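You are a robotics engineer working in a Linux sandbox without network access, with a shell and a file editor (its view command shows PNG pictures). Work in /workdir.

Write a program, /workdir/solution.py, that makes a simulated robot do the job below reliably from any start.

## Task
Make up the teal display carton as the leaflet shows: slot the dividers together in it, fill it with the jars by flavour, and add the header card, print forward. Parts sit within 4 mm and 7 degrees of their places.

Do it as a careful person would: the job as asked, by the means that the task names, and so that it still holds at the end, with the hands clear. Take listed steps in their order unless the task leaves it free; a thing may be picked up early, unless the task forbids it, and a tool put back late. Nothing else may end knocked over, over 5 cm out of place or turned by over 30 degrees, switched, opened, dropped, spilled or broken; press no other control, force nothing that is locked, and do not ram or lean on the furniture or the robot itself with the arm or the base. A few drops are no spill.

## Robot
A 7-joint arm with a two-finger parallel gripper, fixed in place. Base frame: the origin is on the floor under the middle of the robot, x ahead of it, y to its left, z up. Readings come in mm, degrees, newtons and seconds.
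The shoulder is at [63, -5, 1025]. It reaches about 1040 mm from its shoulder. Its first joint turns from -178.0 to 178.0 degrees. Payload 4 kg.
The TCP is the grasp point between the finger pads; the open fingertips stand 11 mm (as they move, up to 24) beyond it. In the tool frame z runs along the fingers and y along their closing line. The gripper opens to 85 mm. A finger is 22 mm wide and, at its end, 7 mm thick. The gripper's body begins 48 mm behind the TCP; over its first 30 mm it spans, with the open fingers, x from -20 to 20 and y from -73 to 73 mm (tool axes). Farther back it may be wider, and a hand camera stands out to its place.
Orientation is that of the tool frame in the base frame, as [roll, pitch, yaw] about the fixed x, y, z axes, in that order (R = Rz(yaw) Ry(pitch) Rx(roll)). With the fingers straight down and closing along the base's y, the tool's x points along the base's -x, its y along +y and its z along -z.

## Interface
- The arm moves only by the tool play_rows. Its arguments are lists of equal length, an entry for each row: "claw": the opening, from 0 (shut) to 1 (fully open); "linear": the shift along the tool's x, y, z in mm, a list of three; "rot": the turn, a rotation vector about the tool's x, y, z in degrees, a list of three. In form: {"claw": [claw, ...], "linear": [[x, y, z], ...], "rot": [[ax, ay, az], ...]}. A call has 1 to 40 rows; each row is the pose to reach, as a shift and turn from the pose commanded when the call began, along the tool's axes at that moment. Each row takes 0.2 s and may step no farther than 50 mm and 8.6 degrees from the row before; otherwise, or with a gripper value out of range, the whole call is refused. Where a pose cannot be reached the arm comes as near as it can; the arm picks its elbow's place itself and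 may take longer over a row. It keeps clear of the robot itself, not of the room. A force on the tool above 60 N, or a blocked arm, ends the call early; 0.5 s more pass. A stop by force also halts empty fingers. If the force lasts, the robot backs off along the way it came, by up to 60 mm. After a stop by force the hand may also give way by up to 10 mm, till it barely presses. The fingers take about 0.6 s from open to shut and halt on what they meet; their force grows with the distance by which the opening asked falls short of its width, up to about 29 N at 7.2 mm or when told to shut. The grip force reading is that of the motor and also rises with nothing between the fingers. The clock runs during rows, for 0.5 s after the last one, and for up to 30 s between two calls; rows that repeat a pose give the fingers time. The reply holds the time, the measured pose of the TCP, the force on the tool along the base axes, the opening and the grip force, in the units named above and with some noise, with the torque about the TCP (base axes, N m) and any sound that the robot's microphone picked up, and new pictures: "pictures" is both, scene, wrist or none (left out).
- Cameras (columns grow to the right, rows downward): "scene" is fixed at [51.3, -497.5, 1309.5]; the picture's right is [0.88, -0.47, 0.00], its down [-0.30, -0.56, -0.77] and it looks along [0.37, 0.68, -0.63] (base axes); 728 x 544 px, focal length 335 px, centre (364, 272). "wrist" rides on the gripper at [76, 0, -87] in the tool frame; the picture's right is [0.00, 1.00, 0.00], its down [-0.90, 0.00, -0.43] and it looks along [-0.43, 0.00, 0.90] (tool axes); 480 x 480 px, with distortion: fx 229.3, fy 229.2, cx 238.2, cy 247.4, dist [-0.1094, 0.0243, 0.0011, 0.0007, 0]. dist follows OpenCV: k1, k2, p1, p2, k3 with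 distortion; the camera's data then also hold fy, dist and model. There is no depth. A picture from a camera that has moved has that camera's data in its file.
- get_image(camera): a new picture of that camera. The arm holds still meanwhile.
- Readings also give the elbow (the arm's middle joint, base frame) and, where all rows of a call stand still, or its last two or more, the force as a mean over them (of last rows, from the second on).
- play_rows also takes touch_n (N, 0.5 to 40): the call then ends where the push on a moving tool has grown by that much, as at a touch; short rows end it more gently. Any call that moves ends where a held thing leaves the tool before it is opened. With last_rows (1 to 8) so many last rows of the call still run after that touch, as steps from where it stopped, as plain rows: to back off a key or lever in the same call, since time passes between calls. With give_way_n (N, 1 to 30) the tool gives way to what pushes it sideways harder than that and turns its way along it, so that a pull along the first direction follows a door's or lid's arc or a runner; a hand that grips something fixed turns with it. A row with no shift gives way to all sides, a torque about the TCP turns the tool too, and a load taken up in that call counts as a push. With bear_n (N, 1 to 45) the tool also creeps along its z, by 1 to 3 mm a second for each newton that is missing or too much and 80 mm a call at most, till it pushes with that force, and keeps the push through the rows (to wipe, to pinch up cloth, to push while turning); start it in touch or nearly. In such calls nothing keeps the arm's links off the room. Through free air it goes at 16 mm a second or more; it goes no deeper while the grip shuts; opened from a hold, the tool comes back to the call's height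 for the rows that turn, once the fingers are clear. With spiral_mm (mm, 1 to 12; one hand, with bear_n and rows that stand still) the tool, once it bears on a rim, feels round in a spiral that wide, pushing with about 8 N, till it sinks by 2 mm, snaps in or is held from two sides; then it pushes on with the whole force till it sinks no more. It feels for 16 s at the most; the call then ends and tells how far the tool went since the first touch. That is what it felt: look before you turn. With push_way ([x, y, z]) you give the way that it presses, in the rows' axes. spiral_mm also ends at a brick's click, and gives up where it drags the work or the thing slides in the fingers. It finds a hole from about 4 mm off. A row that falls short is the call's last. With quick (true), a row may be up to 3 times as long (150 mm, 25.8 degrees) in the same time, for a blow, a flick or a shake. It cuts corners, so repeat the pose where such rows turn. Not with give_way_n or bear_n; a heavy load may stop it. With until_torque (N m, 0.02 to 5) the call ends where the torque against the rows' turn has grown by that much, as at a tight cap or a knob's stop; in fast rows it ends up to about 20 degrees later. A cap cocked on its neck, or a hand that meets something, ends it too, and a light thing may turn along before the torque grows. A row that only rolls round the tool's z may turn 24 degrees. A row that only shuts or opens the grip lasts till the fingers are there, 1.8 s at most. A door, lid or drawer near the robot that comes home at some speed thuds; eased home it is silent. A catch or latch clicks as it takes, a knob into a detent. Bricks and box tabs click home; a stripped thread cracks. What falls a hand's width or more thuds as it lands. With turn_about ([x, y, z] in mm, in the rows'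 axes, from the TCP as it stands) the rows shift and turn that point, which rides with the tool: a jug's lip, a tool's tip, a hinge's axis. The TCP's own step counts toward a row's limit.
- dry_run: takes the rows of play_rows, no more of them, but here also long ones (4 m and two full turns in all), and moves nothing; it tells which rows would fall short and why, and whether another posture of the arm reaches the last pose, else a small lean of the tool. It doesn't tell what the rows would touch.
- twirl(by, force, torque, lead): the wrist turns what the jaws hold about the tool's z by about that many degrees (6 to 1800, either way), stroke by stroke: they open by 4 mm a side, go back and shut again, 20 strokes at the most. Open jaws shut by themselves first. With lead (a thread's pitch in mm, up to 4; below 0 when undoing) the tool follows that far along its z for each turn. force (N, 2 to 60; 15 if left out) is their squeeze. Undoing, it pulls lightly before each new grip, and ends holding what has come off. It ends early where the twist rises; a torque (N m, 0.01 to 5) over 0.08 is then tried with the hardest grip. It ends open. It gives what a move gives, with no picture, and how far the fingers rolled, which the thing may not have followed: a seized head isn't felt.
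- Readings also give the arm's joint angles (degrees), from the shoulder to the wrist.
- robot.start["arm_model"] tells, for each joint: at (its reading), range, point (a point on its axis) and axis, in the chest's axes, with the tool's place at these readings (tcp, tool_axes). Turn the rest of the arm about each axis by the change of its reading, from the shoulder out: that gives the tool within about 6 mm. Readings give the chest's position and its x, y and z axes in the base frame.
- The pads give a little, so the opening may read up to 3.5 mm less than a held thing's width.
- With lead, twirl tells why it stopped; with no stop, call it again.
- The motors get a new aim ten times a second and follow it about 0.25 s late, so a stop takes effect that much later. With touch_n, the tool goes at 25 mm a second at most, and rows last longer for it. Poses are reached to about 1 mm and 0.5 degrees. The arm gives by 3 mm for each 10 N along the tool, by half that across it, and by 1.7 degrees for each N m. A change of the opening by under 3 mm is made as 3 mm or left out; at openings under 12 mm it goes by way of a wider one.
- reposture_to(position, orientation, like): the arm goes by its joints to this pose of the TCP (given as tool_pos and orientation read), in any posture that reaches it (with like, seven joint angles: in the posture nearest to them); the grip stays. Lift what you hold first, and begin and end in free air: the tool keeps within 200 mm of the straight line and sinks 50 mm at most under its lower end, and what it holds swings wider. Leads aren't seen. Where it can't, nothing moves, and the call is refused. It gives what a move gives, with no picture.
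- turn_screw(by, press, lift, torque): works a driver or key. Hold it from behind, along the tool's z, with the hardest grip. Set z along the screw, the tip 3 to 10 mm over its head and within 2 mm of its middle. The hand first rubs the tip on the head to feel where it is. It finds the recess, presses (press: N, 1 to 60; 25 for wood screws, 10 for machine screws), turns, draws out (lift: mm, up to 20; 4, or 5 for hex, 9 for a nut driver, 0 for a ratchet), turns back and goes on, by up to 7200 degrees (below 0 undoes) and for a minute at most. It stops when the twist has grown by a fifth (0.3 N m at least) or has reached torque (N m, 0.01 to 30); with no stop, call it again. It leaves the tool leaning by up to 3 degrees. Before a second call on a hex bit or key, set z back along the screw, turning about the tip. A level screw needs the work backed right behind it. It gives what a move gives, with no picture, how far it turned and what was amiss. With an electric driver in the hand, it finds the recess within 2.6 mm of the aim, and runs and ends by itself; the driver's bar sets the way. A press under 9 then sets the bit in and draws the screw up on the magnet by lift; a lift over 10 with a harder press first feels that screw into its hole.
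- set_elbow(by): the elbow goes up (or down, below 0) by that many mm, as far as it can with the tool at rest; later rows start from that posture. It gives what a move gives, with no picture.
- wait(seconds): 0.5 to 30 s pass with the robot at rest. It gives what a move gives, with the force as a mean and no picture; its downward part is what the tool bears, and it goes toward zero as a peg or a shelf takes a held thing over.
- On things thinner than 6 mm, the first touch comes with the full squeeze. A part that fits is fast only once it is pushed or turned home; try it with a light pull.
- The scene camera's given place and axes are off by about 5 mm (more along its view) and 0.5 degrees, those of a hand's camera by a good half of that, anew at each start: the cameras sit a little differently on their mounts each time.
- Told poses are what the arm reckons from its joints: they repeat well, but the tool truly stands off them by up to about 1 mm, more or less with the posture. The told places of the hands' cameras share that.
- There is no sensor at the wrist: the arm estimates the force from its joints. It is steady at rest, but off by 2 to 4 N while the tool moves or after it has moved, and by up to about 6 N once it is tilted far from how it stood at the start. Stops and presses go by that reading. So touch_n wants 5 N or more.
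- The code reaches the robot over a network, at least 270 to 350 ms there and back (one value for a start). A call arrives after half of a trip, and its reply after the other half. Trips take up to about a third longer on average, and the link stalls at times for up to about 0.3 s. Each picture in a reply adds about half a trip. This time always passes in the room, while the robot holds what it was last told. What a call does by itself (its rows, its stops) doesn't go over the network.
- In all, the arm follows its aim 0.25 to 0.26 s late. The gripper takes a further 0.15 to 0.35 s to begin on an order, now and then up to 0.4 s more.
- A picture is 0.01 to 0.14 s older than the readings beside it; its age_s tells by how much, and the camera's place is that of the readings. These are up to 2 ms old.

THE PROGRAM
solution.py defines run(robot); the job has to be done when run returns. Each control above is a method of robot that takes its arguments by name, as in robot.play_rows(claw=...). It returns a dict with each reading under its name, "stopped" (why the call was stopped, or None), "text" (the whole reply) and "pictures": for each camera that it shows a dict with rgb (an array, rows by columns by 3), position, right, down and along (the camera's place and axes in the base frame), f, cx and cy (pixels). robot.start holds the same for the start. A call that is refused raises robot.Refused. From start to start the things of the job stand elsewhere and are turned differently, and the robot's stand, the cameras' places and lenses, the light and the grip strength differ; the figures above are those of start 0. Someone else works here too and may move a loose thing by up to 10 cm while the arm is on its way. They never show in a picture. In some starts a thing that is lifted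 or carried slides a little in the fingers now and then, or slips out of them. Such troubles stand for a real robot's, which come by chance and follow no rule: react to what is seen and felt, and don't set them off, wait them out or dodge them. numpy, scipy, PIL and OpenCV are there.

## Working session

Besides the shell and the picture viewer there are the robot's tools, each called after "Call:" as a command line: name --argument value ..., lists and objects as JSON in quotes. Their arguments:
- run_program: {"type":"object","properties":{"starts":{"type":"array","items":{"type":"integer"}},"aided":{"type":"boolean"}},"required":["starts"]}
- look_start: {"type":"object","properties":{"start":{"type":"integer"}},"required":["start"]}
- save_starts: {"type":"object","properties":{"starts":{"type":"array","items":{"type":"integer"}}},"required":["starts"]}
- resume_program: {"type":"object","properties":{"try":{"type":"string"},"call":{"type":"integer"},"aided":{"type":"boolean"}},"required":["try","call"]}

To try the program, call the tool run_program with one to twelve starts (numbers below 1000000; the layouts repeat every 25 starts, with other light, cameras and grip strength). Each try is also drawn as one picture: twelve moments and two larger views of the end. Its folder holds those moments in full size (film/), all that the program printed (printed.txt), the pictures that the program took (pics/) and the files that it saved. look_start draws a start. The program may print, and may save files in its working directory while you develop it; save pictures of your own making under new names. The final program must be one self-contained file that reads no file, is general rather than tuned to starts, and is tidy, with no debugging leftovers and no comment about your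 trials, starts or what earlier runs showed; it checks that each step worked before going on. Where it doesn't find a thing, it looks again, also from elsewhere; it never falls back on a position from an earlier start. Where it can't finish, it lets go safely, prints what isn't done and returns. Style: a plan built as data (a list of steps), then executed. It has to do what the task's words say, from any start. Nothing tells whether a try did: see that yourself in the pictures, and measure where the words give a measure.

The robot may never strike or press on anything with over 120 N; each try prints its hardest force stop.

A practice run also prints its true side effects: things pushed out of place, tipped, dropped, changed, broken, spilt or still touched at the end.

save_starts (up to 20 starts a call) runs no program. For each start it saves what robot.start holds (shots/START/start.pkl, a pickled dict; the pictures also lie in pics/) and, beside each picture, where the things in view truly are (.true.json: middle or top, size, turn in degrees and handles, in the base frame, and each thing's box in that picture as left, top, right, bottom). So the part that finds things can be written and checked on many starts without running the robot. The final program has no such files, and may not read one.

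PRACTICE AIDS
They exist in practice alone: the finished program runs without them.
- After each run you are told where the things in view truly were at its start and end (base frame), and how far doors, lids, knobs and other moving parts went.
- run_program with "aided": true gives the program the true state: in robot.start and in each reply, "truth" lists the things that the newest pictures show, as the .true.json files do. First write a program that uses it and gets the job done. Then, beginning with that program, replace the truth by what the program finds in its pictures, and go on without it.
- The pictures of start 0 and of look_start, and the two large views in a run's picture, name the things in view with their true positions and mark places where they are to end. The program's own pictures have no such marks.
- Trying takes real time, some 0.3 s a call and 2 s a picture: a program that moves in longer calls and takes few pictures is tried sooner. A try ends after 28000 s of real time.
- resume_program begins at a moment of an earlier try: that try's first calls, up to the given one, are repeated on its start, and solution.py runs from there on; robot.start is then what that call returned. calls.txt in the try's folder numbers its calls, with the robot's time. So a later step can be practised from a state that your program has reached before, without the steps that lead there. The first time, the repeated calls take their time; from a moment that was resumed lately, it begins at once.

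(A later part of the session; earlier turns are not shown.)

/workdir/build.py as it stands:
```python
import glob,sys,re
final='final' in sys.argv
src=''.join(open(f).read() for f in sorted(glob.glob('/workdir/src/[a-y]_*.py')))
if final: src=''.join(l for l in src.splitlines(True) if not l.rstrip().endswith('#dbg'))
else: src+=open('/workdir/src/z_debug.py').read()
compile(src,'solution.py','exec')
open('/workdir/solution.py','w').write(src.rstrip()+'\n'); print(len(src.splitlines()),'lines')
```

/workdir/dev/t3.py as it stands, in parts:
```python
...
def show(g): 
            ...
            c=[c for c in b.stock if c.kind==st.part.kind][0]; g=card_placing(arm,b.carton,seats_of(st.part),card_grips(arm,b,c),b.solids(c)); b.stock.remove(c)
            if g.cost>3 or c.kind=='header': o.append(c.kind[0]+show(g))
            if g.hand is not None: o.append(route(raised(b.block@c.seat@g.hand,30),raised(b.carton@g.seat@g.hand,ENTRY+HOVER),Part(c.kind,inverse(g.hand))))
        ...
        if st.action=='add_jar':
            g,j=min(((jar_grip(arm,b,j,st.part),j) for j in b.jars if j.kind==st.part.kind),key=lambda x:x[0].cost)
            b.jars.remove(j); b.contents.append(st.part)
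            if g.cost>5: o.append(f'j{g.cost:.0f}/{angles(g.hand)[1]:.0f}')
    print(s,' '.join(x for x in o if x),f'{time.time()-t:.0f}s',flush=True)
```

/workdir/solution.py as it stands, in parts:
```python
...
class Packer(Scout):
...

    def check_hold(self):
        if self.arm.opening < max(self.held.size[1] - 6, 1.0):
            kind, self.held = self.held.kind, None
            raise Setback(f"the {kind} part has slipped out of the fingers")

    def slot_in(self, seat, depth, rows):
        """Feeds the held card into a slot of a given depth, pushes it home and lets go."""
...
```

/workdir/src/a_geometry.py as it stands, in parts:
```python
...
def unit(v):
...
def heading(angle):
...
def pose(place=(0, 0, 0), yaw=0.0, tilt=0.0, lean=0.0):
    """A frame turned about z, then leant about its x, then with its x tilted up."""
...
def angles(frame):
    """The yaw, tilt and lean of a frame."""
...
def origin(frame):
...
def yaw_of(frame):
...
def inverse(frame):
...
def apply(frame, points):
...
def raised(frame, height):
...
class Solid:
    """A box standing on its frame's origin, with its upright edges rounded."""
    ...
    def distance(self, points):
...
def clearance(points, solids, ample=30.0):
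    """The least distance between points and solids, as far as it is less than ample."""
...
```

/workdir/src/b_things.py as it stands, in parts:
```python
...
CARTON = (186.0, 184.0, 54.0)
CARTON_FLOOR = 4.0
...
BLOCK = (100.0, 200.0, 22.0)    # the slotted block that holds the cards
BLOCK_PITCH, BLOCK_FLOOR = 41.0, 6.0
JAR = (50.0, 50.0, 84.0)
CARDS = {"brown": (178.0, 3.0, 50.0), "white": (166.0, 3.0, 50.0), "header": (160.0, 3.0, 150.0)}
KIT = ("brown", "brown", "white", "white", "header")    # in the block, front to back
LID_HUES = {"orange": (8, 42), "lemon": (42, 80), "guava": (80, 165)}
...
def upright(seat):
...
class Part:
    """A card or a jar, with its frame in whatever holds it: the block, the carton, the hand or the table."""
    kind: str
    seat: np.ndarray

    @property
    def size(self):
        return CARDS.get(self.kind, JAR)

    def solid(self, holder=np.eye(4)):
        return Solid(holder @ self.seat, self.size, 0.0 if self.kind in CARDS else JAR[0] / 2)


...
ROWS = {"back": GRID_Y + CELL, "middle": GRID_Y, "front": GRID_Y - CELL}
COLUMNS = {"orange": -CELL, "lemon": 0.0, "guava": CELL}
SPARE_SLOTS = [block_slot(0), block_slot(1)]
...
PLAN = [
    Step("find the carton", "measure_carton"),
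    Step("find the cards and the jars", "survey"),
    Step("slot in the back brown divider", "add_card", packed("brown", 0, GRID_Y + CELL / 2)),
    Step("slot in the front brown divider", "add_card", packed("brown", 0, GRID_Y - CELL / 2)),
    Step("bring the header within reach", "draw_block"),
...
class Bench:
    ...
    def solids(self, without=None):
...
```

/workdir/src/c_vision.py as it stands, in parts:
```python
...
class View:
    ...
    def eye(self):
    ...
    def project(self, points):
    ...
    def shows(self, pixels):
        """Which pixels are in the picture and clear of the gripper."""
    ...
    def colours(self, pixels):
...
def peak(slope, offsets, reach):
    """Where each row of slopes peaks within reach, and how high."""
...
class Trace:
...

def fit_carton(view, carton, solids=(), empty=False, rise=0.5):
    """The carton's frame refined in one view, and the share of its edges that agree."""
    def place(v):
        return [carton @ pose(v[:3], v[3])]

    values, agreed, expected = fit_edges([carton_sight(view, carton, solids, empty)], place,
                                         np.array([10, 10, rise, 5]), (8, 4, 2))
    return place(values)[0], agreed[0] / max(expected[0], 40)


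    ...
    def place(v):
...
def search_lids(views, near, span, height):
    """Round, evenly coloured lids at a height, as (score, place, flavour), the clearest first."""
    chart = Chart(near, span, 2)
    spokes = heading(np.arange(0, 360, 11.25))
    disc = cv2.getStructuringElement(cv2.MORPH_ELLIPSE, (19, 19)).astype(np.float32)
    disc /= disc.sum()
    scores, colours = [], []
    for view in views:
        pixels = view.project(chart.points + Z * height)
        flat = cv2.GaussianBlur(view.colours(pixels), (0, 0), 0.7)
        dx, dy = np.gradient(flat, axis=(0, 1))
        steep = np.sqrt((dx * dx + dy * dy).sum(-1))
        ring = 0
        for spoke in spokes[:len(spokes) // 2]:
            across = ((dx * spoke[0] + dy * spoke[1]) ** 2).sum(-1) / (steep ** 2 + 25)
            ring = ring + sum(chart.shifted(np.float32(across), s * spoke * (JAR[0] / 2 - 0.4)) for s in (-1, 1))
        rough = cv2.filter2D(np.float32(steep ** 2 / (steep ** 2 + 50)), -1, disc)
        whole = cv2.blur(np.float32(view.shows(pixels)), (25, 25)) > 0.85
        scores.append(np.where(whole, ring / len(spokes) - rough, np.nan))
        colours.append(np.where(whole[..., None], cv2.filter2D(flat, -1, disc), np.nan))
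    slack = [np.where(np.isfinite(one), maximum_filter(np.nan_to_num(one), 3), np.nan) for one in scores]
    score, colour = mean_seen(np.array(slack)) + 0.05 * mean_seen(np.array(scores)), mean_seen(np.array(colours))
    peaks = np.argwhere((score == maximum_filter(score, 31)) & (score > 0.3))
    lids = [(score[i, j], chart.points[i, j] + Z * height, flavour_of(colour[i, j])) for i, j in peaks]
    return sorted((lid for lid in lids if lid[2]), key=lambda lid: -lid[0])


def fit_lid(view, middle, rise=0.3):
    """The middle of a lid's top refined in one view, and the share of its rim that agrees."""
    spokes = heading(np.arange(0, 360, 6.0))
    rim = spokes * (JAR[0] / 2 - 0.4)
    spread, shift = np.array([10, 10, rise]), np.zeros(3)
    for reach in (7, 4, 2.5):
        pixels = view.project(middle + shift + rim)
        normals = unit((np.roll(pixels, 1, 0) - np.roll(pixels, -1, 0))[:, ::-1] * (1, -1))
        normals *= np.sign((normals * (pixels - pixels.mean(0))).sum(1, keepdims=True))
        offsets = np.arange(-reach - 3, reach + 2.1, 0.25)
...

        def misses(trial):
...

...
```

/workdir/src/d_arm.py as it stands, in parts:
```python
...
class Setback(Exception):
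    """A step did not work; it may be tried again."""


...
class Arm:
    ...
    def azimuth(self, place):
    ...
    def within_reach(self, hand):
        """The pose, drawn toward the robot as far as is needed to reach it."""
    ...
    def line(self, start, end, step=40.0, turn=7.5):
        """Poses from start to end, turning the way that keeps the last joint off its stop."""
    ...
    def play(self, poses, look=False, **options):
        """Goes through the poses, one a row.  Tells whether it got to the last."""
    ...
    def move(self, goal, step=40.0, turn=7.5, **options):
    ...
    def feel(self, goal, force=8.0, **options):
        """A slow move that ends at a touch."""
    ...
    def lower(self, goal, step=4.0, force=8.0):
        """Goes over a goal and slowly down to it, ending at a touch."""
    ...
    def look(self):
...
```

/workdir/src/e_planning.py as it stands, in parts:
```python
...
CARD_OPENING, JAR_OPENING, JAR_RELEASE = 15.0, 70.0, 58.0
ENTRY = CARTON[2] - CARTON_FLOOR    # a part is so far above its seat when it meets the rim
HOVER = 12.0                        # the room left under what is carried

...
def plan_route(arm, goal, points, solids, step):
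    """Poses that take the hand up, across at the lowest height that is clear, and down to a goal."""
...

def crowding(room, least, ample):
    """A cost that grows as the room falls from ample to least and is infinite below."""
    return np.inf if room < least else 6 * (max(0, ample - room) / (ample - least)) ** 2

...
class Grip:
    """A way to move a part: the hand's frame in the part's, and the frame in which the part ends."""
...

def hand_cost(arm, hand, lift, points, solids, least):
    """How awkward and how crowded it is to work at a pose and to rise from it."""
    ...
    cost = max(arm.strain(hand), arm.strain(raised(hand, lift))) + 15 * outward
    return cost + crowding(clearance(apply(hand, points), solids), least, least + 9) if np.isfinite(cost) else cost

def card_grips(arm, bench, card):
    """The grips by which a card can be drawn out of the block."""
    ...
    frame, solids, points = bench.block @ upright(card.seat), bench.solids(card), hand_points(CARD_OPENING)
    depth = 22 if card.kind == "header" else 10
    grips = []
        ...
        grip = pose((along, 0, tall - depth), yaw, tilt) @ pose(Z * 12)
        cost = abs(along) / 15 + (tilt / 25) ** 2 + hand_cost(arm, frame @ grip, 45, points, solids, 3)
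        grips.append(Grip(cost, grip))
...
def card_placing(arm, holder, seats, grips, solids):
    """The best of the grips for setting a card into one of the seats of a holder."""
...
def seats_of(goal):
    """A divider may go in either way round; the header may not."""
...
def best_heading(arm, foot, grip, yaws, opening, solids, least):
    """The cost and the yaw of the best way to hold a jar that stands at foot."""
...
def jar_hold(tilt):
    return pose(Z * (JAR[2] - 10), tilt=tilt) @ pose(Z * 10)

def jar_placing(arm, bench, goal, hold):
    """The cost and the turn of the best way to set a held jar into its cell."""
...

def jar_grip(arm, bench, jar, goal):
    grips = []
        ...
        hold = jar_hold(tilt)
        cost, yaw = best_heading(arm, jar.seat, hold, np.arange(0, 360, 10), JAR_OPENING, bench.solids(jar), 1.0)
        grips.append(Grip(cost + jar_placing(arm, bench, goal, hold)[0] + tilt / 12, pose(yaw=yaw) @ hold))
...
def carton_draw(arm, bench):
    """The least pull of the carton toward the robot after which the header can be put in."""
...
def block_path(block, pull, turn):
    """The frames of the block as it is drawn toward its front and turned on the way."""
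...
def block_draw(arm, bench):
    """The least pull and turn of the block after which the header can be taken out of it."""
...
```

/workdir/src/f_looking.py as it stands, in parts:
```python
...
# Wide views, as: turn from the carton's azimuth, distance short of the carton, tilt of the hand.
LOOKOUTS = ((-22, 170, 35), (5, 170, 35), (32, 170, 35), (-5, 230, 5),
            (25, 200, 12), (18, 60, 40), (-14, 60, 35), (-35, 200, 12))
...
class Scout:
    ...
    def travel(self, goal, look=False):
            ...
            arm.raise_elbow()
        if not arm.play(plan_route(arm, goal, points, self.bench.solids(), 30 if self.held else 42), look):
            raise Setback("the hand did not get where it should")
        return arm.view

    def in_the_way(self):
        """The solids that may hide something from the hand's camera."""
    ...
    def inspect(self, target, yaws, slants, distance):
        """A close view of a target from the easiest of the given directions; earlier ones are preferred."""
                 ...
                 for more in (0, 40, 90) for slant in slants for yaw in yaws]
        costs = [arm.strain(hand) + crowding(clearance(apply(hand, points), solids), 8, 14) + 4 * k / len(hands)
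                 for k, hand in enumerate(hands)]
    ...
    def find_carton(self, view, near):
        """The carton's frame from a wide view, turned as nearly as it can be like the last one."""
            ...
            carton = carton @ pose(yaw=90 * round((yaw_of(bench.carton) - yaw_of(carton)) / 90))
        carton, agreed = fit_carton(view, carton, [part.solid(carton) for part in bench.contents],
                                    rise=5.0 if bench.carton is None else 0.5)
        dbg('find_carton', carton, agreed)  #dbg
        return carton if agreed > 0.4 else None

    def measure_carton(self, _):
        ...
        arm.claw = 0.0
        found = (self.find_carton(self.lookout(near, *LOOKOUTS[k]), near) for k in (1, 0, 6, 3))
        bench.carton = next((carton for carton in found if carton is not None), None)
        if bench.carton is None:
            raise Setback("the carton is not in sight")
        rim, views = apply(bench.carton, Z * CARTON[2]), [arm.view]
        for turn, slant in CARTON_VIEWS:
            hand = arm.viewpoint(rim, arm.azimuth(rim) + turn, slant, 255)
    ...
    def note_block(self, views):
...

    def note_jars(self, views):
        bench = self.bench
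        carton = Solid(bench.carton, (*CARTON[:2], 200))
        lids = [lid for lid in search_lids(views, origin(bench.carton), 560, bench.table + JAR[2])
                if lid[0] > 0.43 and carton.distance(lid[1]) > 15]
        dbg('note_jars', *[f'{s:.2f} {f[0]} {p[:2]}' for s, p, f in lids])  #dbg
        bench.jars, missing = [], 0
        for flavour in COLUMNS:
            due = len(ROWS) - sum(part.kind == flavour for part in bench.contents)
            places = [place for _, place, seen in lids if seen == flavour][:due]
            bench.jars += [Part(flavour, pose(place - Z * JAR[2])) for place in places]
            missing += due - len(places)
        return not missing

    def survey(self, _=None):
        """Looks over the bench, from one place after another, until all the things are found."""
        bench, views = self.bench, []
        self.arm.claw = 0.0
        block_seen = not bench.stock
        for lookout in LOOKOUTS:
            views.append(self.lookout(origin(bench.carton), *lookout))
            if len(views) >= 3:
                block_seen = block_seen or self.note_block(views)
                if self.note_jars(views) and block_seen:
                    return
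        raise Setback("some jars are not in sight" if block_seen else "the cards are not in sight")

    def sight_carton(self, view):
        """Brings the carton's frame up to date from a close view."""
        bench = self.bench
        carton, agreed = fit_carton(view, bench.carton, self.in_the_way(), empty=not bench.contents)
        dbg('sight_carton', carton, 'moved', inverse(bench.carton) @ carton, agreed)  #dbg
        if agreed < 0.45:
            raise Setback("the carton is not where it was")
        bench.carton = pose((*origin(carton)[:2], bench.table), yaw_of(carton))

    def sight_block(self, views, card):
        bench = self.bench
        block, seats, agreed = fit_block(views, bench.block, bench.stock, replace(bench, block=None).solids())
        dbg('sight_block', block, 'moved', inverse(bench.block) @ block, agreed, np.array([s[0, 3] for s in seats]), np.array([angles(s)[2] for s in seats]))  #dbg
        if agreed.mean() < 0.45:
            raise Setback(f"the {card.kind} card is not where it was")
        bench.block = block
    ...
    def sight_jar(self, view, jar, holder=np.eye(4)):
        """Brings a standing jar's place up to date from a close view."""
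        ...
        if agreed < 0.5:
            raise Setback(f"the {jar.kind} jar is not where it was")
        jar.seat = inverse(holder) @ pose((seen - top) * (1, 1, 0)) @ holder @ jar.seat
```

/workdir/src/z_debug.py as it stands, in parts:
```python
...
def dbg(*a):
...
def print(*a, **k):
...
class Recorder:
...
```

View /workdir/dev/m.png

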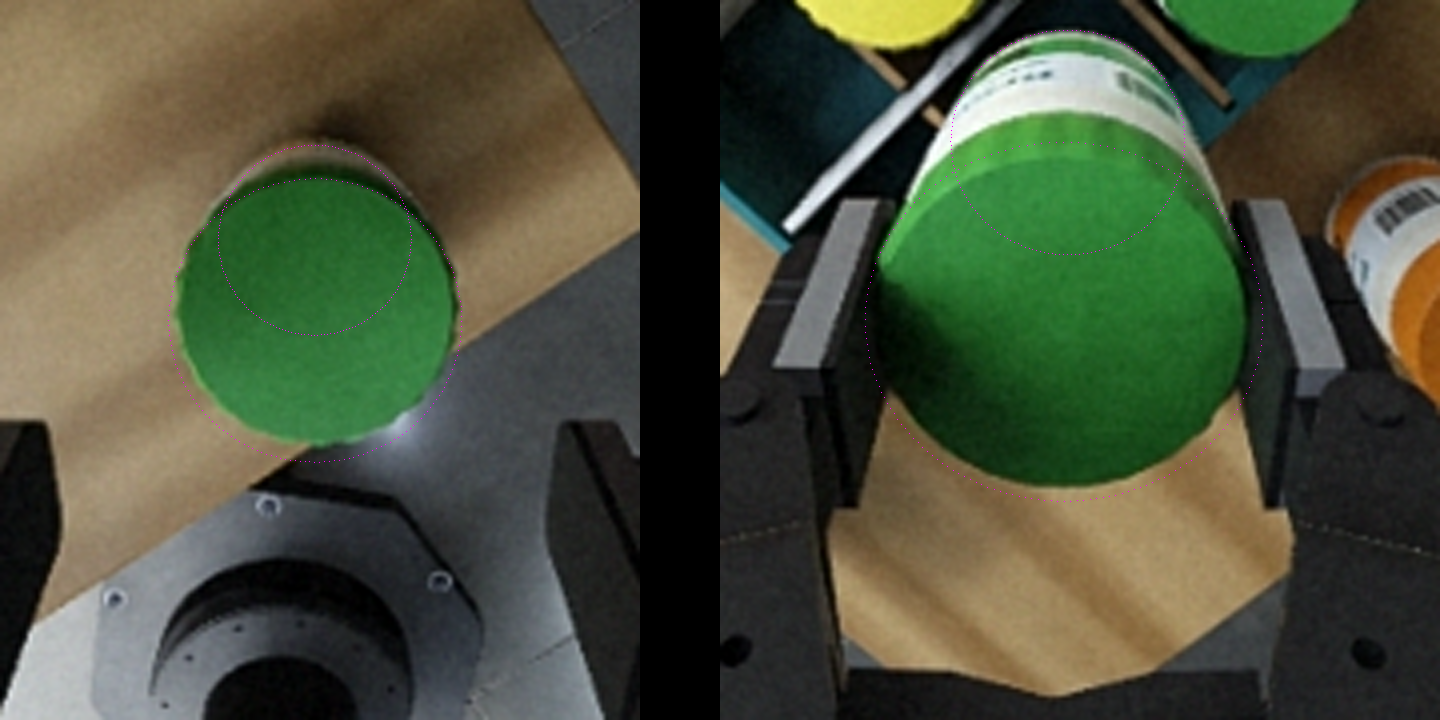

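```bash
cd /workdir && python3 - <<'E'
p='src/c_vision.py'; s=open(p).read()
s=s.replace("s * spoke * (JAR[0] / 2 - 0.4))","s * spoke * LID_RADIUS)")
a=s.index('def fit_lid')
s=s[:a]+'''def fit_lid(view, middle):
    """The middle of a lid's top refined in one view, and the share of its rim that agrees."""
    def rim(v):
        return view.project(middle + (v[0], v[1], 0) + heading(np.arange(0, 360, 6.0)) * (LID_RADIUS + v[2]))

    values = np.zeros(3)
    for reach in (5, 3, 2):
        pixels = rim(values)
        normals = unit(rim(values + Z) - pixels)
        offsets = np.arange(-reach - 3, reach + 2.1, 0.25)
        grid = (pixels[:, None, None] + offsets[:, None, None] * normals[:, None, None]
                + np.linspace(-1.5, 1.5, 4)[:, None] * (normals[:, ::-1] * (1, -1))[:, None, None])
        profiles = view.colours(grid).mean(2)
        unlike = np.linalg.norm(profiles - profiles[:, :6].mean(1, keepdims=True), axis=-1)
        found, strength = peak(4 * gaussian_filter1d(70 * np.tanh(unlike / 70), 2.0, order=1), offsets, reach)
        shown = view.shows(pixels)
        good, seen = shown & (strength > 5), pixels + found[:, None] * normals

        def misses(trial):
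            return np.concatenate([((rim(trial) - seen) * normals).sum(1)[good], trial / (10, 10, 0.3)])

        values = least_squares(misses, values, loss="soft_l1", f_scale=0.5).x
    return middle + (values[0], values[1], 0), (np.abs(misses(values)[:-3]) < 1.3).sum() / max(shown.sum(), 25)


'''
open(p,'w').write(s)

p='src/b_things.py'; s=open(p).read()
s=s.replace("JAR = (50.0, 50.0, 84.0)\n","JAR = (50.0, 50.0, 84.0)\nLID_RADIUS = 24.0\n")
open(p,'w').write(s)

p='src/d_arm.py'; s=open(p).read()
s=s.replace('''    """A step did not work; it may be tried again."""
''','''    """A step did not work; it may be tried again after a fresh look at the bench."""


class Jam(Setback):
    """A part did not go in; it may be tried again at once."""
''')
open(p,'w').write(s)

p='src/e_planning.py'; s=open(p).read()
s=s.replace('depth = 22 if card.kind == "header" else 10','depth = 22 if card.kind == "header" else 15')
s=s.replace("pose(Z * (JAR[2] - 10), tilt=tilt) @ pose(Z * 10)","pose(Z * (JAR[2] - 13), tilt=tilt) @ pose(Z * 8)")
s=s.replace("def crowding(room, least, ample):\n    \"\"\"A cost that grows as the room falls from ample to least and is infinite below.\"\"\"\n    return np.inf if room < least else 6 * (max(0, ample - room) / (ample - least)) ** 2",
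"def crowding(room, least):\n    \"\"\"A cost that grows as the room falls toward the least that will do, and is infinite below.\"\"\"\n    return np.inf if room < least else max(0, least + 6 - room) ** 2 / 6")
s=s.replace(", least, least + 9)",", least)").replace("45, points, solids, 3)","45, points, solids, 2)")
s=s.replace("HOVER = 12.0 ","HOVER = 16.0 ")
open(p,'w').write(s)

p='src/f_looking.py'; s=open(p).read()
s=s.replace("solids), 8, 14)","solids), 8)")
s=s.replace('''        if not arm.play(plan_route(arm, goal, points, self.bench.solids(), 30 if self.held else 42), look):
            raise''','''        arrived = arm.play(plan_route(arm, goal, points, self.bench.solids(), 30 if self.held else 42), look)
        self.check_hold()
        if not arrived:
            raise''')
s=s.replace('''    def in_the_way(self):''','''    def check_hold(self):
        if self.held and self.arm.opening < max(self.held.size[1] - 10, 1.0):
            name, self.held = self.held.name, None
            raise Setback(f"the {name} has slipped out of the fingers")

    def in_the_way(self):''')
a=s.index('    def note_jars'); b=s.index('    def sight_carton')
s=s[:a]+'''    def note_jars(self, views):
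        """Notes the loose jars that the views show.  Tells whether they are all there."""
        bench = self.bench
        filled = [part.solid(bench.carton) for part in bench.contents if part.kind in COLUMNS]
        lids = [(place, flavour) for score, place, flavour in search_lids(views, origin(bench.carton), 560, bench.table + JAR[2])
                if score > 0.43 and clearance(place[None], filled) > 0]
        dbg('note_jars', *[f'{f[0]} {p[:2].round()}' for p, f in lids])  #dbg
        bench.jars, missing = [], 0
        for flavour in COLUMNS:
            due = len(ROWS) - sum(part.kind == flavour for part in bench.contents)
            feet = [place - Z * JAR[2] for place, seen in lids if seen == flavour][:due]
            bench.jars += [Part(flavour, pose(foot + Z * CARTON_FLOOR * (Solid(bench.carton, CARTON).distance(foot + Z) < 0)))
                           for foot in feet]
            missing += due - len(feet)
        return not missing

    def relocate_carton(self, near):
        """Finds the carton in a wide view, which it returns."""
        for lookout in LOOKOUTS:
            view = self.lookout(near, *lookout)
            carton = self.find_carton(view, near)
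            if carton is not None:
                self.bench.carton = carton
                return view
        raise Setback("the carton is not in sight")

    def survey(self, _=None):
        """Looks over the bench, from one place after another, until all the things are found."""
        bench = self.bench
        self.arm.claw = 0.0
        views, block_seen = [self.relocate_carton(origin(bench.carton))], not bench.stock
        for lookout in LOOKOUTS[1:]:
            views.append(self.lookout(origin(bench.carton), *lookout))
            if len(views) >= 3:
                block_seen = block_seen or self.note_block(views)
                if self.note_jars(views) and block_seen:
                    return
        raise Setback("some jars are not in sight" if block_seen else "the cards are not in sight")

'''+s[b:]
s=s.replace('''        found = (self.find_carton(self.lookout(near, *LOOKOUTS[k]), near) for k in (1, 0, 6, 3))
        bench.carton = next((carton for carton in found if carton is not None), None)
        if bench.carton is None:
            raise Setback("the carton is not in sight")
        rim, views = apply(bench.carton, Z * CARTON[2]), [arm.view]
''','''        views = [self.relocate_carton(near)]
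        rim = apply(bench.carton, Z * CARTON[2])
''')
s=s.replace("LOOKOUTS = ((-22, 170, 35), (5, 170, 35), (32, 170, 35), (-5, 230, 5),","LOOKOUTS = ((0, 170, 35), (30, 170, 35), (-5, 230, 5), (-22, 170, 35),")
s=s.replace('''        return carton if agreed > 0.4 else None''','''        return carton if agreed > 0.45 else None''')
s=s.replace('''        carton, agreed = fit_carton(view, carton, [part.solid(carton) for part in bench.contents],
                                    rise=5.0 if bench.carton is None else 0.5)''','''        carton, agreed = fit_carton(view, carton, [part.solid(carton) for part in bench.contents],
                                    rise=5.0 if bench.carton is None else 0.01)''')
s=s.replace("        bench.carton = pose((*origin(carton)[:2], bench.table), yaw_of(carton))\n","        bench.carton = carton\n")
open(p,'w').write(s)
p='src/c_vision.py'; s=open(p).read()
s=s.replace("empty=False, rise=0.5)","empty=False, rise=0.01)")
open(p,'w').write(s)
p='src/b_things.py'; s=open(p).read()
s=s.replace('''    def solid(self, holder''','''    @property
    def name(self):
        return f"{self.kind} {'card' if self.kind in CARDS else 'jar'}"

    def solid(self, holder''')
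open(p,'w').write(s)
E
cat > src/g_packing.py <<'E'
# ------------------------------------------------------------------ packing

@dataclass
class Slot:
    """How a card is fed into a slot, one corner after the other."""
    depth: float
    span: float     # between the two corners
    sway: float     # each corner sways sideways so far as it sinks, until it catches
    lead: float     # the first corner keeps so far from its end of the slot,
    push: float     # and is then pushed so far against that end, to make room for the second

    def frame(self, along, first, second):
        """The card's frame from the slot's mouth, with each corner given as (across, height)."""
        (across, height), (yaw, cant) = np.add(first, second) / 2, np.degrees(np.subtract(second, first) / self.span)
        return pose((along, across, height), yaw, cant)

    def sinking(self):
        count = 51 if self.sway else 5
        return list(zip(self.sway * np.sin(np.arange(count) * np.pi / 5), np.linspace(3, -4, count)))

    def first_corner(self):
        return ([self.frame(self.lead, (y, z), (y, z + 11)) for y, z in self.sinking()]
                + [self.frame(along, (0, -6), (0, 5)) for along in np.linspace(self.lead, -self.push, 7)])

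    def second_corner(self, along):
        return ([self.frame(along, (0, -6), corner) for corner in self.sinking()]
                + [self.frame(along + 0.2 * self.push, (0, z), (0, z)) for z in (-6, -7.5, -9)])


SLOTS = {"brown": Slot(ENTRY, 174, 2.8, 1.0, 3.5), "white": Slot(ENTRY, 164, 0, 4, 3),
         "header": Slot(ENTRY, 160, 3.2, 6, 4), "block": Slot(BLOCK[2] - BLOCK_FLOOR, BLOCK[0], 3.2, 0, 0)}


class Packer(Scout):
    """Carries out the steps of the plan."""

    def __init__(self, robot):
        super().__init__(robot)
        self.carton_home = None
        self.taken_from = None

    def rise(self, height):
        self.arm.move(self.arm.within_reach(raised(self.arm.aim, height)), step=10)

    def grasp(self, hand, part):
        """Comes down on a part from above and shuts the fingers on it."""
        arm, width = self.arm, part.size[1]
        opening = arm.claw
        if not arm.lower(hand):
            self.rise(50)
            raise Setback(f"the fingers met something on their way to the {part.name}")
        arm.grip(0.0)
        dbg('grasp', part.name, arm.opening)  #dbg
        if not max(width - 5, 1.0) < arm.opening < width + 2.5:
            self.let_go(opening)
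            raise Setback(f"the fingers did not shut on the {part.name}")

    def let_go(self, opening):
        self.arm.grip(opening)
        self.held = None
        self.rise(50)

    def height_over(self, hand):
        return origin(self.arm.hand)[2] - origin(hand)[2]

    def grasp_card(self, card, choose):
        """Measures a card in the block and grips it in the way that choose picks from its grips."""
        arm, bench = self.arm, self.bench
        arm.claw = CARD_OPENING
        top = apply(bench.block @ card.seat, Z * (card.size[2] - 15))
        side = self.inspect(top, yaw_of(bench.block) + np.array([90, 120, 60]), (22, 14), 230)
        self.sight_block([side])
        grip = choose(card_grips(arm, bench, card))
        if grip.hand is None:
            raise Setback(f"the {card.name} is out of reach")
        above = card.size[2] + 38 - origin(grip.hand)[2]
        self.sight_block([side, self.travel(raised(bench.block @ card.seat @ grip.hand, above), look=True)])
        self.grasp(bench.block @ card.seat @ grip.hand, card)
        return grip

    def pick_card(self, card, holder, seats):
        """Draws a card out of the block by a grip that also suits one of the seats of a holder."""
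        arm, bench = self.arm, self.bench
        grip = self.grasp_card(card, lambda grips: card_placing(arm, holder, seats, grips, bench.solids(card)))
        hand = inverse(bench.block @ card.seat) @ arm.hand
        self.held = Part(card.kind, inverse(pose(origin(hand) * (1, 0, 1), angles(grip.hand)[0], angles(hand)[1])))
        bench.stock.remove(card)
        straight = bench.block @ upright(card.seat) @ grip.hand
        arm.play(arm.line(arm.aim, straight, 4) + arm.line(straight, raised(straight, SLOTS["block"].depth + HOVER), 8))

    def bring_card(self, holder, seats, slot):
        """Carries the held card over the handiest of a holder's seats, which it returns, and takes a picture."""
        grip = card_placing(self.arm, holder, seats, [Grip(0, inverse(self.held.seat))], self.bench.solids())
        if grip.hand is None:
            raise Setback(f"the place for the {self.held.name} is out of reach")
        self.travel(raised(holder @ grip.seat @ grip.hand, slot.depth + HOVER), look=True)
        dbg('HELD', self.held.kind, self.arm.hand @ self.held.seat @ pose(Z * self.held.size[2] / 2))  #dbg
        return grip.seat

    def square_card(self, rest):
        """Presses the held card's edge on a flat, which squares it and tells how far it has slid in the fingers."""
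        arm = self.arm
        hand = rest @ inverse(self.held.seat)
        arm.lower(raised(hand, -8), step=2, force=11)
        self.check_hold()
        slid = self.height_over(hand)
        dbg('squared', slid)  #dbg
        self.rise(10 - min(slid, 0))
        if slid < -4:
            raise Setback(f"there is nothing under the {self.held.name}")
        self.held.seat = self.held.seat @ pose(-Z * slid)

    def feed(self, seat, slot, frames, look=False):
        arm = self.arm
        path = [raised(seat, slot.depth) @ frame @ inverse(self.held.seat) for frame in frames]
        return arm.play(arm.line(arm.aim, path[0], 3, 1) + path, look, touch_n=11)

    def slot_in(self, locate, slot):
        """Feeds the held card into a slot, pushes it home and lets go.  locate gives the seat after a picture."""
        arm, seat = self.arm, locate()
        self.square_card(seat @ pose((9, 8, 0) if self.held.kind == "white" else (0, -4.5, 0)))
        if self.feed(seat, slot, slot.first_corner(), look=True):
            seat = locate()
            along = origin(inverse(seat) @ arm.aim @ self.held.seat)[0] + 0.2 * slot.push
            if self.feed(seat, slot, slot.second_corner(along)):
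                arm.feel(raised(seat @ inverse(self.held.seat), -3.5), force=10)
        self.check_hold()
        short = self.height_over(seat @ inverse(self.held.seat))
        dbg('slot_in short', short)  #dbg
        if short > 3:
            arm.look()  #dbg
            self.rise(slot.depth + HOVER - short)
            raise Jam(f"the {self.held.name} did not go in")
        self.let_go(CARD_OPENING)

    def add_card(self, goal):
        bench, slot = self.bench, SLOTS[goal.kind]
        if not self.held:
            cards = [card for card in bench.stock if card.kind == goal.kind]
            if not cards:
                raise Setback(f"no {goal.name} is left in the block")
            self.pick_card(cards[0], bench.carton, seats_of(goal))
        seat = self.bring_card(bench.carton, seats_of(goal), slot)
        self.slot_in(lambda: self.sight_carton() @ seat, slot)
        bench.contents.append(goal)

    def draw_block(self, _):
        """Where the header is out of reach, draws the block a little nearer by the divider in its middle."""
        arm, bench = self.arm, self.bench
        pull, turn = block_draw(arm, bench)
        dbg('block_draw', pull, turn)  #dbg
        if not pull:
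            return
        card = bench.stock[0]
        grip = self.grasp_card(card, lambda grips: card_placing(arm, block_path(bench.block, pull, turn)[-1],
                                                                [card.seat], grips, []))
        arm.play([block @ card.seat @ grip.hand for block in block_path(bench.block, pull, turn)], touch_n=12)
        block = arm.hand @ inverse(card.seat @ grip.hand)
        bench.block = pose((*origin(block)[:2], bench.table), yaw_of(block))
        self.let_go(CARD_OPENING)

    def set_header_aside(self, _):
        """Moves the header to an empty slot of the block: next to it the hand has no room over the last divider."""
        bench = self.bench
        if not self.held:
            self.pick_card(bench.stock[-1], bench.block, SPARE_SLOTS)
        seat = self.bring_card(bench.block, SPARE_SLOTS, SLOTS["block"])
        self.slot_in(lambda: bench.block @ seat, SLOTS["block"])
        bench.stock.append(Part("header", seat))

    def grasp_jar(self, jar, hand, opening, holder=np.eye(4)):
        self.arm.claw = JAR_OPENING
        view = self.travel(raised(holder @ jar.seat @ hand @ pose(-15 * X), 55), look=True)
        self.sight_jar(view, jar, holder)
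        if opening != JAR_OPENING:
            self.arm.grip(opening)
        self.grasp(holder @ jar.seat @ hand, jar)

    def pick_jar(self, goal):
        arm, bench = self.arm, self.bench
        for opening in (JAR_OPENING, JAR_RELEASE):
            grips = {jar: jar_grip(arm, bench, jar, goal, opening) for jar in bench.jars if jar.kind == goal.kind}
            jar = min(grips, key=grips.get, default=None)
            if jar and np.isfinite(grips[jar].cost):
                self.grasp_jar(jar, grips[jar].hand, opening)
                self.held, self.taken_from = Part(jar.kind, inverse(grips[jar].hand)), jar
                bench.jars.remove(jar)
                return
        raise Setback(f"no {goal.name} is within reach")

    def put_jar_back(self):
        """Stands the held jar where it was taken from, to take a fresh grip."""
        hand = self.taken_from.seat @ inverse(self.held.seat)
        self.travel(raised(hand, 2 * HOVER))
        self.arm.lower(raised(hand, -2), step=3, force=6)
        self.let_go(JAR_RELEASE)
        self.bench.jars.append(self.taken_from)

    def add_jar(self, goal):
        arm, bench = self.arm, self.bench
        if not self.held:
            self.pick_jar(goal)
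        hold = inverse(self.held.seat)
        hand = goal.seat @ pose(yaw=jar_placing(arm, bench, goal, hold)[1]) @ hold
        self.travel(raised(bench.carton @ hand, JAR[2] + HOVER), look=True)
        dbg('HELD', self.held.kind, self.arm.hand @ self.held.seat @ pose(Z * self.held.size[2] / 2))  #dbg
        arm.lower(raised(self.sight_carton() @ hand, -1.5))
        self.check_hold()
        short = self.height_over(bench.carton @ hand)
        dbg('jar short', short)  #dbg
        if short > 22:
            self.rise(JAR[2] + HOVER - short)
            self.put_jar_back()
            raise Jam(f"the {goal.name} did not go in")
        self.let_go(JAR_RELEASE)
        bench.contents.append(replace(goal))

    def drag_carton(self, shift):
        """Slides the filled carton over the table by its middle jar."""
        arm, bench = self.arm, self.bench
        jar = min((part for part in bench.contents if part.kind in COLUMNS), key=lambda p: np.linalg.norm(origin(p.seat)))
        hold = jar_hold(6)
        yaw = best_heading(arm, bench.carton @ jar.seat, hold, np.arange(0, 360, 7.5), JAR_RELEASE, bench.solids(jar), -1)[1]
        self.grasp_jar(jar, pose(yaw=yaw) @ hold, JAR_RELEASE, bench.carton)
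        start = arm.hand
        arm.feel(pose(shift + 2 * unit(shift) + Z) @ arm.aim, force=20)
        moved = (origin(arm.hand) - origin(start)) * (1, 1, 0)
        arm.move(pose(-2 * unit(shift) - Z) @ arm.aim)
        bench.carton = pose(moved - 2 * unit(shift)) @ bench.carton
        self.let_go(JAR_RELEASE)
        self.check_display(None)

    def draw_carton(self, _):
        shift = carton_draw(self.arm, self.bench)
        dbg('carton_draw', shift)  #dbg
        if shift.any():
            self.carton_home = origin(self.bench.carton)
            self.drag_carton(shift)

    def return_carton(self, _):
        if self.carton_home is not None:
            self.drag_carton(0.9 * (self.carton_home - origin(self.bench.carton)))

    def check_display(self, _):
        arm, bench = self.arm, self.bench
        arm.claw = 0.0
        middle = apply(bench.carton, Z * CARTON[2])
        view = self.inspect(middle, arm.azimuth(middle) + np.array([0, 45, -45]), (0, -8), 280)
        carton = self.find_carton(view, middle)
        if carton is None:
            raise Setback("the carton is not where it should be")
        bench.carton = carton


def run(robot):
    robot = Recorder(robot)  #dbg
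    packer = Packer(robot)
    for number, step in enumerate(PLAN):
        dbg('=====', step.text)  #dbg
        setback = None
        for attempt in range(4):
            try:
                if setback and not isinstance(setback, Jam) and number > 1:
                    packer.relocate_carton(origin(packer.bench.carton)) if packer.held else packer.survey()
                getattr(packer, step.action)(step.part)
                break
            except Setback as trouble:
                setback = trouble
                print(f"Could not {step.text}: {setback}")
                if "in sight" in str(setback) or "left in" in str(setback): return  #dbg
        else:
            return
    print("The display is made up.")
E
python3 - <<'E'
p='/workdir/src/f_looking.py'; s=open(p).read()
s=s.replace('''    def sight_carton(self, view):
        """Brings the carton's frame up to date from a close view."""''','''    def sight_carton(self):
        """The carton's frame, brought up to date from the latest picture."""''')
s=s.replace("fit_carton(view, bench.carton, self.in_the_way()","fit_carton(self.arm.view, bench.carton, self.in_the_way()")
s=s.replace('''        bench.carton = carton

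    def sight_block(self, views, card):''','''        bench.carton = carton
        return carton

    def sight_block(self, views):''').replace('''raise Setback(f"the {card.kind} card is not where it was")''','''raise Setback("the cards are not where they were")''').replace("the {jar.kind} jar is","the {jar.name} is")
open(p,'w').write(s)
p='/workdir/src/e_planning.py'; s=open(p).read()
s=s.replace("def jar_grip(arm, bench, jar, goal):","def jar_grip(arm, bench, jar, goal, opening):").replace("np.arange(0, 360, 10), JAR_OPENING, bench.solids(jar), 1.0)","np.arange(0, 360, 10), opening, bench.solids(jar), (opening - 60) / 3)")
open(p,'w').write(s)
E
sed -i 's/jar_grip(arm,b,j,st.part)/jar_grip(arm,b,j,st.part,70)/; s/g.cost>3 or/g.cost>6 or/; s/g.cost>5: o/g.cost>7: o/' dev/t3.py; python3 build.py; cd dev; python3 t3.py 0 3 4 5 6 8 12 14 19 22
```

```text
1460 lines
0 (0, 0) aside[5.6 u8 y180 t42 s-41] w[8.0 u53 y180 t14 s-4] pull0 h[0.6 u3 y180 t14 s86] 4s
3 (0, 0) aside[3.4 u1 y-0 t-7 s-82] pull60 h[1.7 u-4 y180 t-21 s86] 4s
4 (0, 0) aside[6.5 u8 y180 t42 s-41] w[7.4 u53 y180 t14 s-4] pull0 h[0.4 u3 y180 t14 s86] 4s
5 (38, -21) aside[1.8 u4 y180 t21 s-41] pull100 h[0.9 u0 y180 t-0 s86] 5s
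6 (38, -21) aside[1.9 u6 y180 t28 s-41] pull0 h[1.0 u0 y180 t-0 s86] 5s
8 (0, 0) aside[4.2 u8 y180 t42 s-41] pull100 h[1.6 u1 y180 t7 s86] 3s
12 (38, -21) aside[1.6 u6 y180 t28 s-41] pull0 h[3.8 u1 y-0 t-7 s86] 5s
14 (0, 0) aside[1.4 u6 y180 t28 s-82] pull0 h[5.8 u0 y180 t-0 s86] 4s
19 (0, 0) aside[5.5 u8 y180 t42 s-41] pull0 h[3.5 u6 y180 t28 s86] 4s
22 (0, 0) aside[0.8 u4 y180 t21 s-82] pull0 h[0.1 u0 y180 t-0 s86] 4s
```

```bash
cd /workdir && ls && wc -l src/* && cat src/a_geometry.py src/b_things.py
```

```text
build.py
dev
pics
runs
shots
solution.py
src
start0
  114 src/a_geometry.py
  116 src/b_things.py
  410 src/c_vision.py
  177 src/d_arm.py
  144 src/e_planning.py
  178 src/f_looking.py
  273 src/g_packing.py
   48 src/z_debug.py
 1460 total
"""Makes up the drink mix display: dividers, jars by flavour, header card.

Lengths are in mm and angles in degrees.  A pose is a 4 x 4 matrix.  The frame of
a thing has its origin in the middle of its foot, x to its right, y to its back.
"""
import itertools
from dataclasses import dataclass, field, replace

import cv2
import numpy as np
from scipy.ndimage import gaussian_filter1d, maximum_filter
from scipy.optimize import least_squares
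from scipy.spatial.transform import Rotation


# ----------------------------------------------------------------- geometry

X, Y, Z = np.eye(3)


def wrap(angle):
    return (angle + 180.0) % 360.0 - 180.0


def unit(v):
    return v / np.maximum(np.linalg.norm(v, axis=-1, keepdims=True), 1e-9)


def heading(angle):
    a = np.radians(angle)
    return np.stack([np.cos(a), np.sin(a), np.zeros_like(a)], -1)


def bearing(v):
    return float(np.degrees(np.arctan2(v[1], v[0])))


def pose(place=(0, 0, 0), yaw=0.0, tilt=0.0, lean=0.0):
    """A frame turned about z, then leant about its x, then with its x tilted up."""
    (ca, ct, cl), (sa, st, sl) = (f(np.radians([yaw, tilt, lean])) for f in (np.cos, np.sin))
    frame = np.eye(4)
    frame[:3, :3] = (np.array([[ca, -sa, 0], [sa, ca, 0], [0, 0, 1]])
                     @ np.array([[1, 0, 0], [0, cl, -sl], [0, sl, cl]])
                     @ np.array([[ct, 0, -st], [0, 1, 0], [st, 0, ct]]))
    frame[:3, 3] = place
    return frame


def angles(frame):
    """The yaw, tilt and lean of a frame."""
    yaw, lean, dip = Rotation.from_matrix(frame[:3, :3]).as_euler("ZXY", degrees=True)
    return np.array([yaw, -dip, lean])


def origin(frame):
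    return frame[:3, 3]


def yaw_of(frame):
    return bearing(frame[:3, 0])


def inverse(frame):
    return np.linalg.inv(frame)


def apply(frame, points):
    return np.asarray(points, float) @ frame[:3, :3].T + origin(frame)


def raised(frame, height):
    return pose(Z * height) @ frame


def turn_of(frame):
    return Rotation.from_matrix(frame[:3, :3]).as_rotvec(degrees=True)


def twist(shift, turn):
    frame = pose(shift)
    frame[:3, :3] = Rotation.from_rotvec(turn, degrees=True).as_matrix()
    return frame


def gap(a, b):
    """The distance and the angle between two poses."""
    step = inverse(a) @ b
    return np.linalg.norm(origin(step)), np.linalg.norm(turn_of(step))


@dataclass(eq=False)
class Solid:
    """A box standing on its frame's origin, with its upright edges rounded."""
    frame: np.ndarray
    size: tuple
    rounding: float = 0.0

    def distance(self, points):
        half = np.array(self.size) / 2
        local = np.abs((points - origin(self.frame)) @ self.frame[:3, :3] - Z * half[2]) - half
        x, y, z = local[..., 0] + self.rounding, local[..., 1] + self.rounding, local[..., 2]
        side = np.hypot(np.maximum(x, 0), np.maximum(y, 0)) + np.minimum(np.maximum(x, y), 0) - self.rounding
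        return np.hypot(np.maximum(side, 0), np.maximum(z, 0)) + np.minimum(np.maximum(side, z), 0)


def clearance(points, solids, ample=30.0):
    """The least distance between points and solids, as far as it is less than ample."""
    least = ample
    for solid in solids:
        low = points[points[:, 2] < origin(solid.frame)[2] + solid.size[2] + ample]
        least = solid.distance(low).min(initial=least)
    return least


# --------------------------------------------------------- things and plan

TABLE = 740.0                   # nominal height of the table top
CARTON = (186.0, 184.0, 54.0)
CARTON_FLOOR = 4.0
CELL = 57.0                     # pitch of the cells
GRID_Y = -4.0                   # middle of the cells in the carton
INSIDE = 84.0                   # half the width of the carton's inside
HEADER_Y = 86.0                 # the slot in the back wall
SLOT = 4.0                      # width of grooves and slots
BLOCK = (100.0, 200.0, 22.0)    # the slotted block that holds the cards
BLOCK_PITCH, BLOCK_FLOOR = 41.0, 6.0
JAR = (50.0, 50.0, 84.0)
LID_RADIUS = 24.0
CARDS = {"brown": (178.0, 3.0, 50.0), "white": (166.0, 3.0, 50.0), "header": (160.0, 3.0, 150.0)}
KIT = ("brown", "brown", "white", "white", "header")    # in the block, front to back
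LID_HUES = {"orange": (8, 42), "lemon": (42, 80), "guava": (80, 165)}


def block_slot(index):
    return pose((0, (index - 2) * BLOCK_PITCH, BLOCK_FLOOR))


def leaning(seat, lean):
    """A card's frame in the block, leant about the middle of its slot."""
    middle = Z * (BLOCK[2] - BLOCK_FLOOR) / 2
    return seat @ pose(middle, lean=lean) @ pose(-middle)


def upright(seat):
    return leaning(seat, -angles(seat)[2])


@dataclass(eq=False)
class Part:
    """A card or a jar, with its frame in whatever holds it: the block, the carton, the hand or the table."""
    kind: str
    seat: np.ndarray

    @property
    def size(self):
        return CARDS.get(self.kind, JAR)

    @property
    def name(self):
        return f"{self.kind} {'card' if self.kind in CARDS else 'jar'}"

    def solid(self, holder=np.eye(4)):
        return Solid(holder @ self.seat, self.size, 0.0 if self.kind in CARDS else JAR[0] / 2)


@dataclass
class Step:
    """A line of the plan: what it says, the Packer's method that does it and the part as it ends in the carton."""
    text: str
    action: str
    part: Part = None


def packed(kind, x, y, yaw=0.0):
    return Part(kind, pose((x, y, CARTON_FLOOR), yaw))


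ROWS = {"back": GRID_Y + CELL, "middle": GRID_Y, "front": GRID_Y - CELL}
COLUMNS = {"orange": -CELL, "lemon": 0.0, "guava": CELL}
SPARE_SLOTS = [block_slot(0), block_slot(1)]
HEADER = packed("header", 0, HEADER_Y)

PLAN = [
    Step("find the carton", "measure_carton"),
    Step("find the cards and the jars", "survey"),
    Step("slot in the back brown divider", "add_card", packed("brown", 0, GRID_Y + CELL / 2)),
    Step("slot in the front brown divider", "add_card", packed("brown", 0, GRID_Y - CELL / 2)),
    Step("bring the header within reach", "draw_block"),
    Step("slot in the left white divider", "add_card", packed("white", -CELL / 2, GRID_Y, 90)),
    Step("set the header aside to make room for the hand", "set_header_aside"),
    Step("slot in the right white divider", "add_card", packed("white", CELL / 2, GRID_Y, 90)),
    *(Step(f"put the {flavour} jar in the {row} row", "add_jar", packed(flavour, x, y))
      for row, y in ROWS.items() for flavour, x in COLUMNS.items()),
    Step("bring the header's slot within reach", "draw_carton"),
    Step("add the header card, print forward", "add_card", HEADER),
    Step("put the carton back", "return_carton"),
    Step("check the display", "check_display"),
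]


@dataclass
class Bench:
    """Where the things were last seen."""
    carton: np.ndarray = None
    block: np.ndarray = None
    stock: list = field(default_factory=lambda: [Part(kind, block_slot(k)) for k, kind in enumerate(KIT)])
    jars: list = field(default_factory=list)
    contents: list = field(default_factory=list)

    @property
    def table(self):
        return TABLE if self.carton is None else origin(self.carton)[2]

    def parts(self, without=None):
        groups = ((self.carton, self.contents), (self.block, self.stock), (np.eye(4), self.jars))
        return [part.solid(holder) for holder, parts in groups if holder is not None
                for part in parts if part is not without]

    def walls(self):
        wide, deep, tall = CARTON
        side, back, front = wide / 2 - INSIDE, deep / 2 - GRID_Y - INSIDE, deep / 2 + GRID_Y - INSIDE
        return [Solid(self.carton @ pose((x, y, 0)), (*size, tall)) for x, y, size in (
            ((side - wide) / 2, 0, (side, deep)), ((wide - side) / 2, 0, (side, deep)),
            (0, (deep - back) / 2, (wide, back)), (0, (front - deep) / 2, (wide, front)))]

    def solids(self, without=None):
        return (self.parts(without) + ([] if self.carton is None else self.walls())
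                + ([] if self.block is None else [Solid(self.block, BLOCK)]))
```

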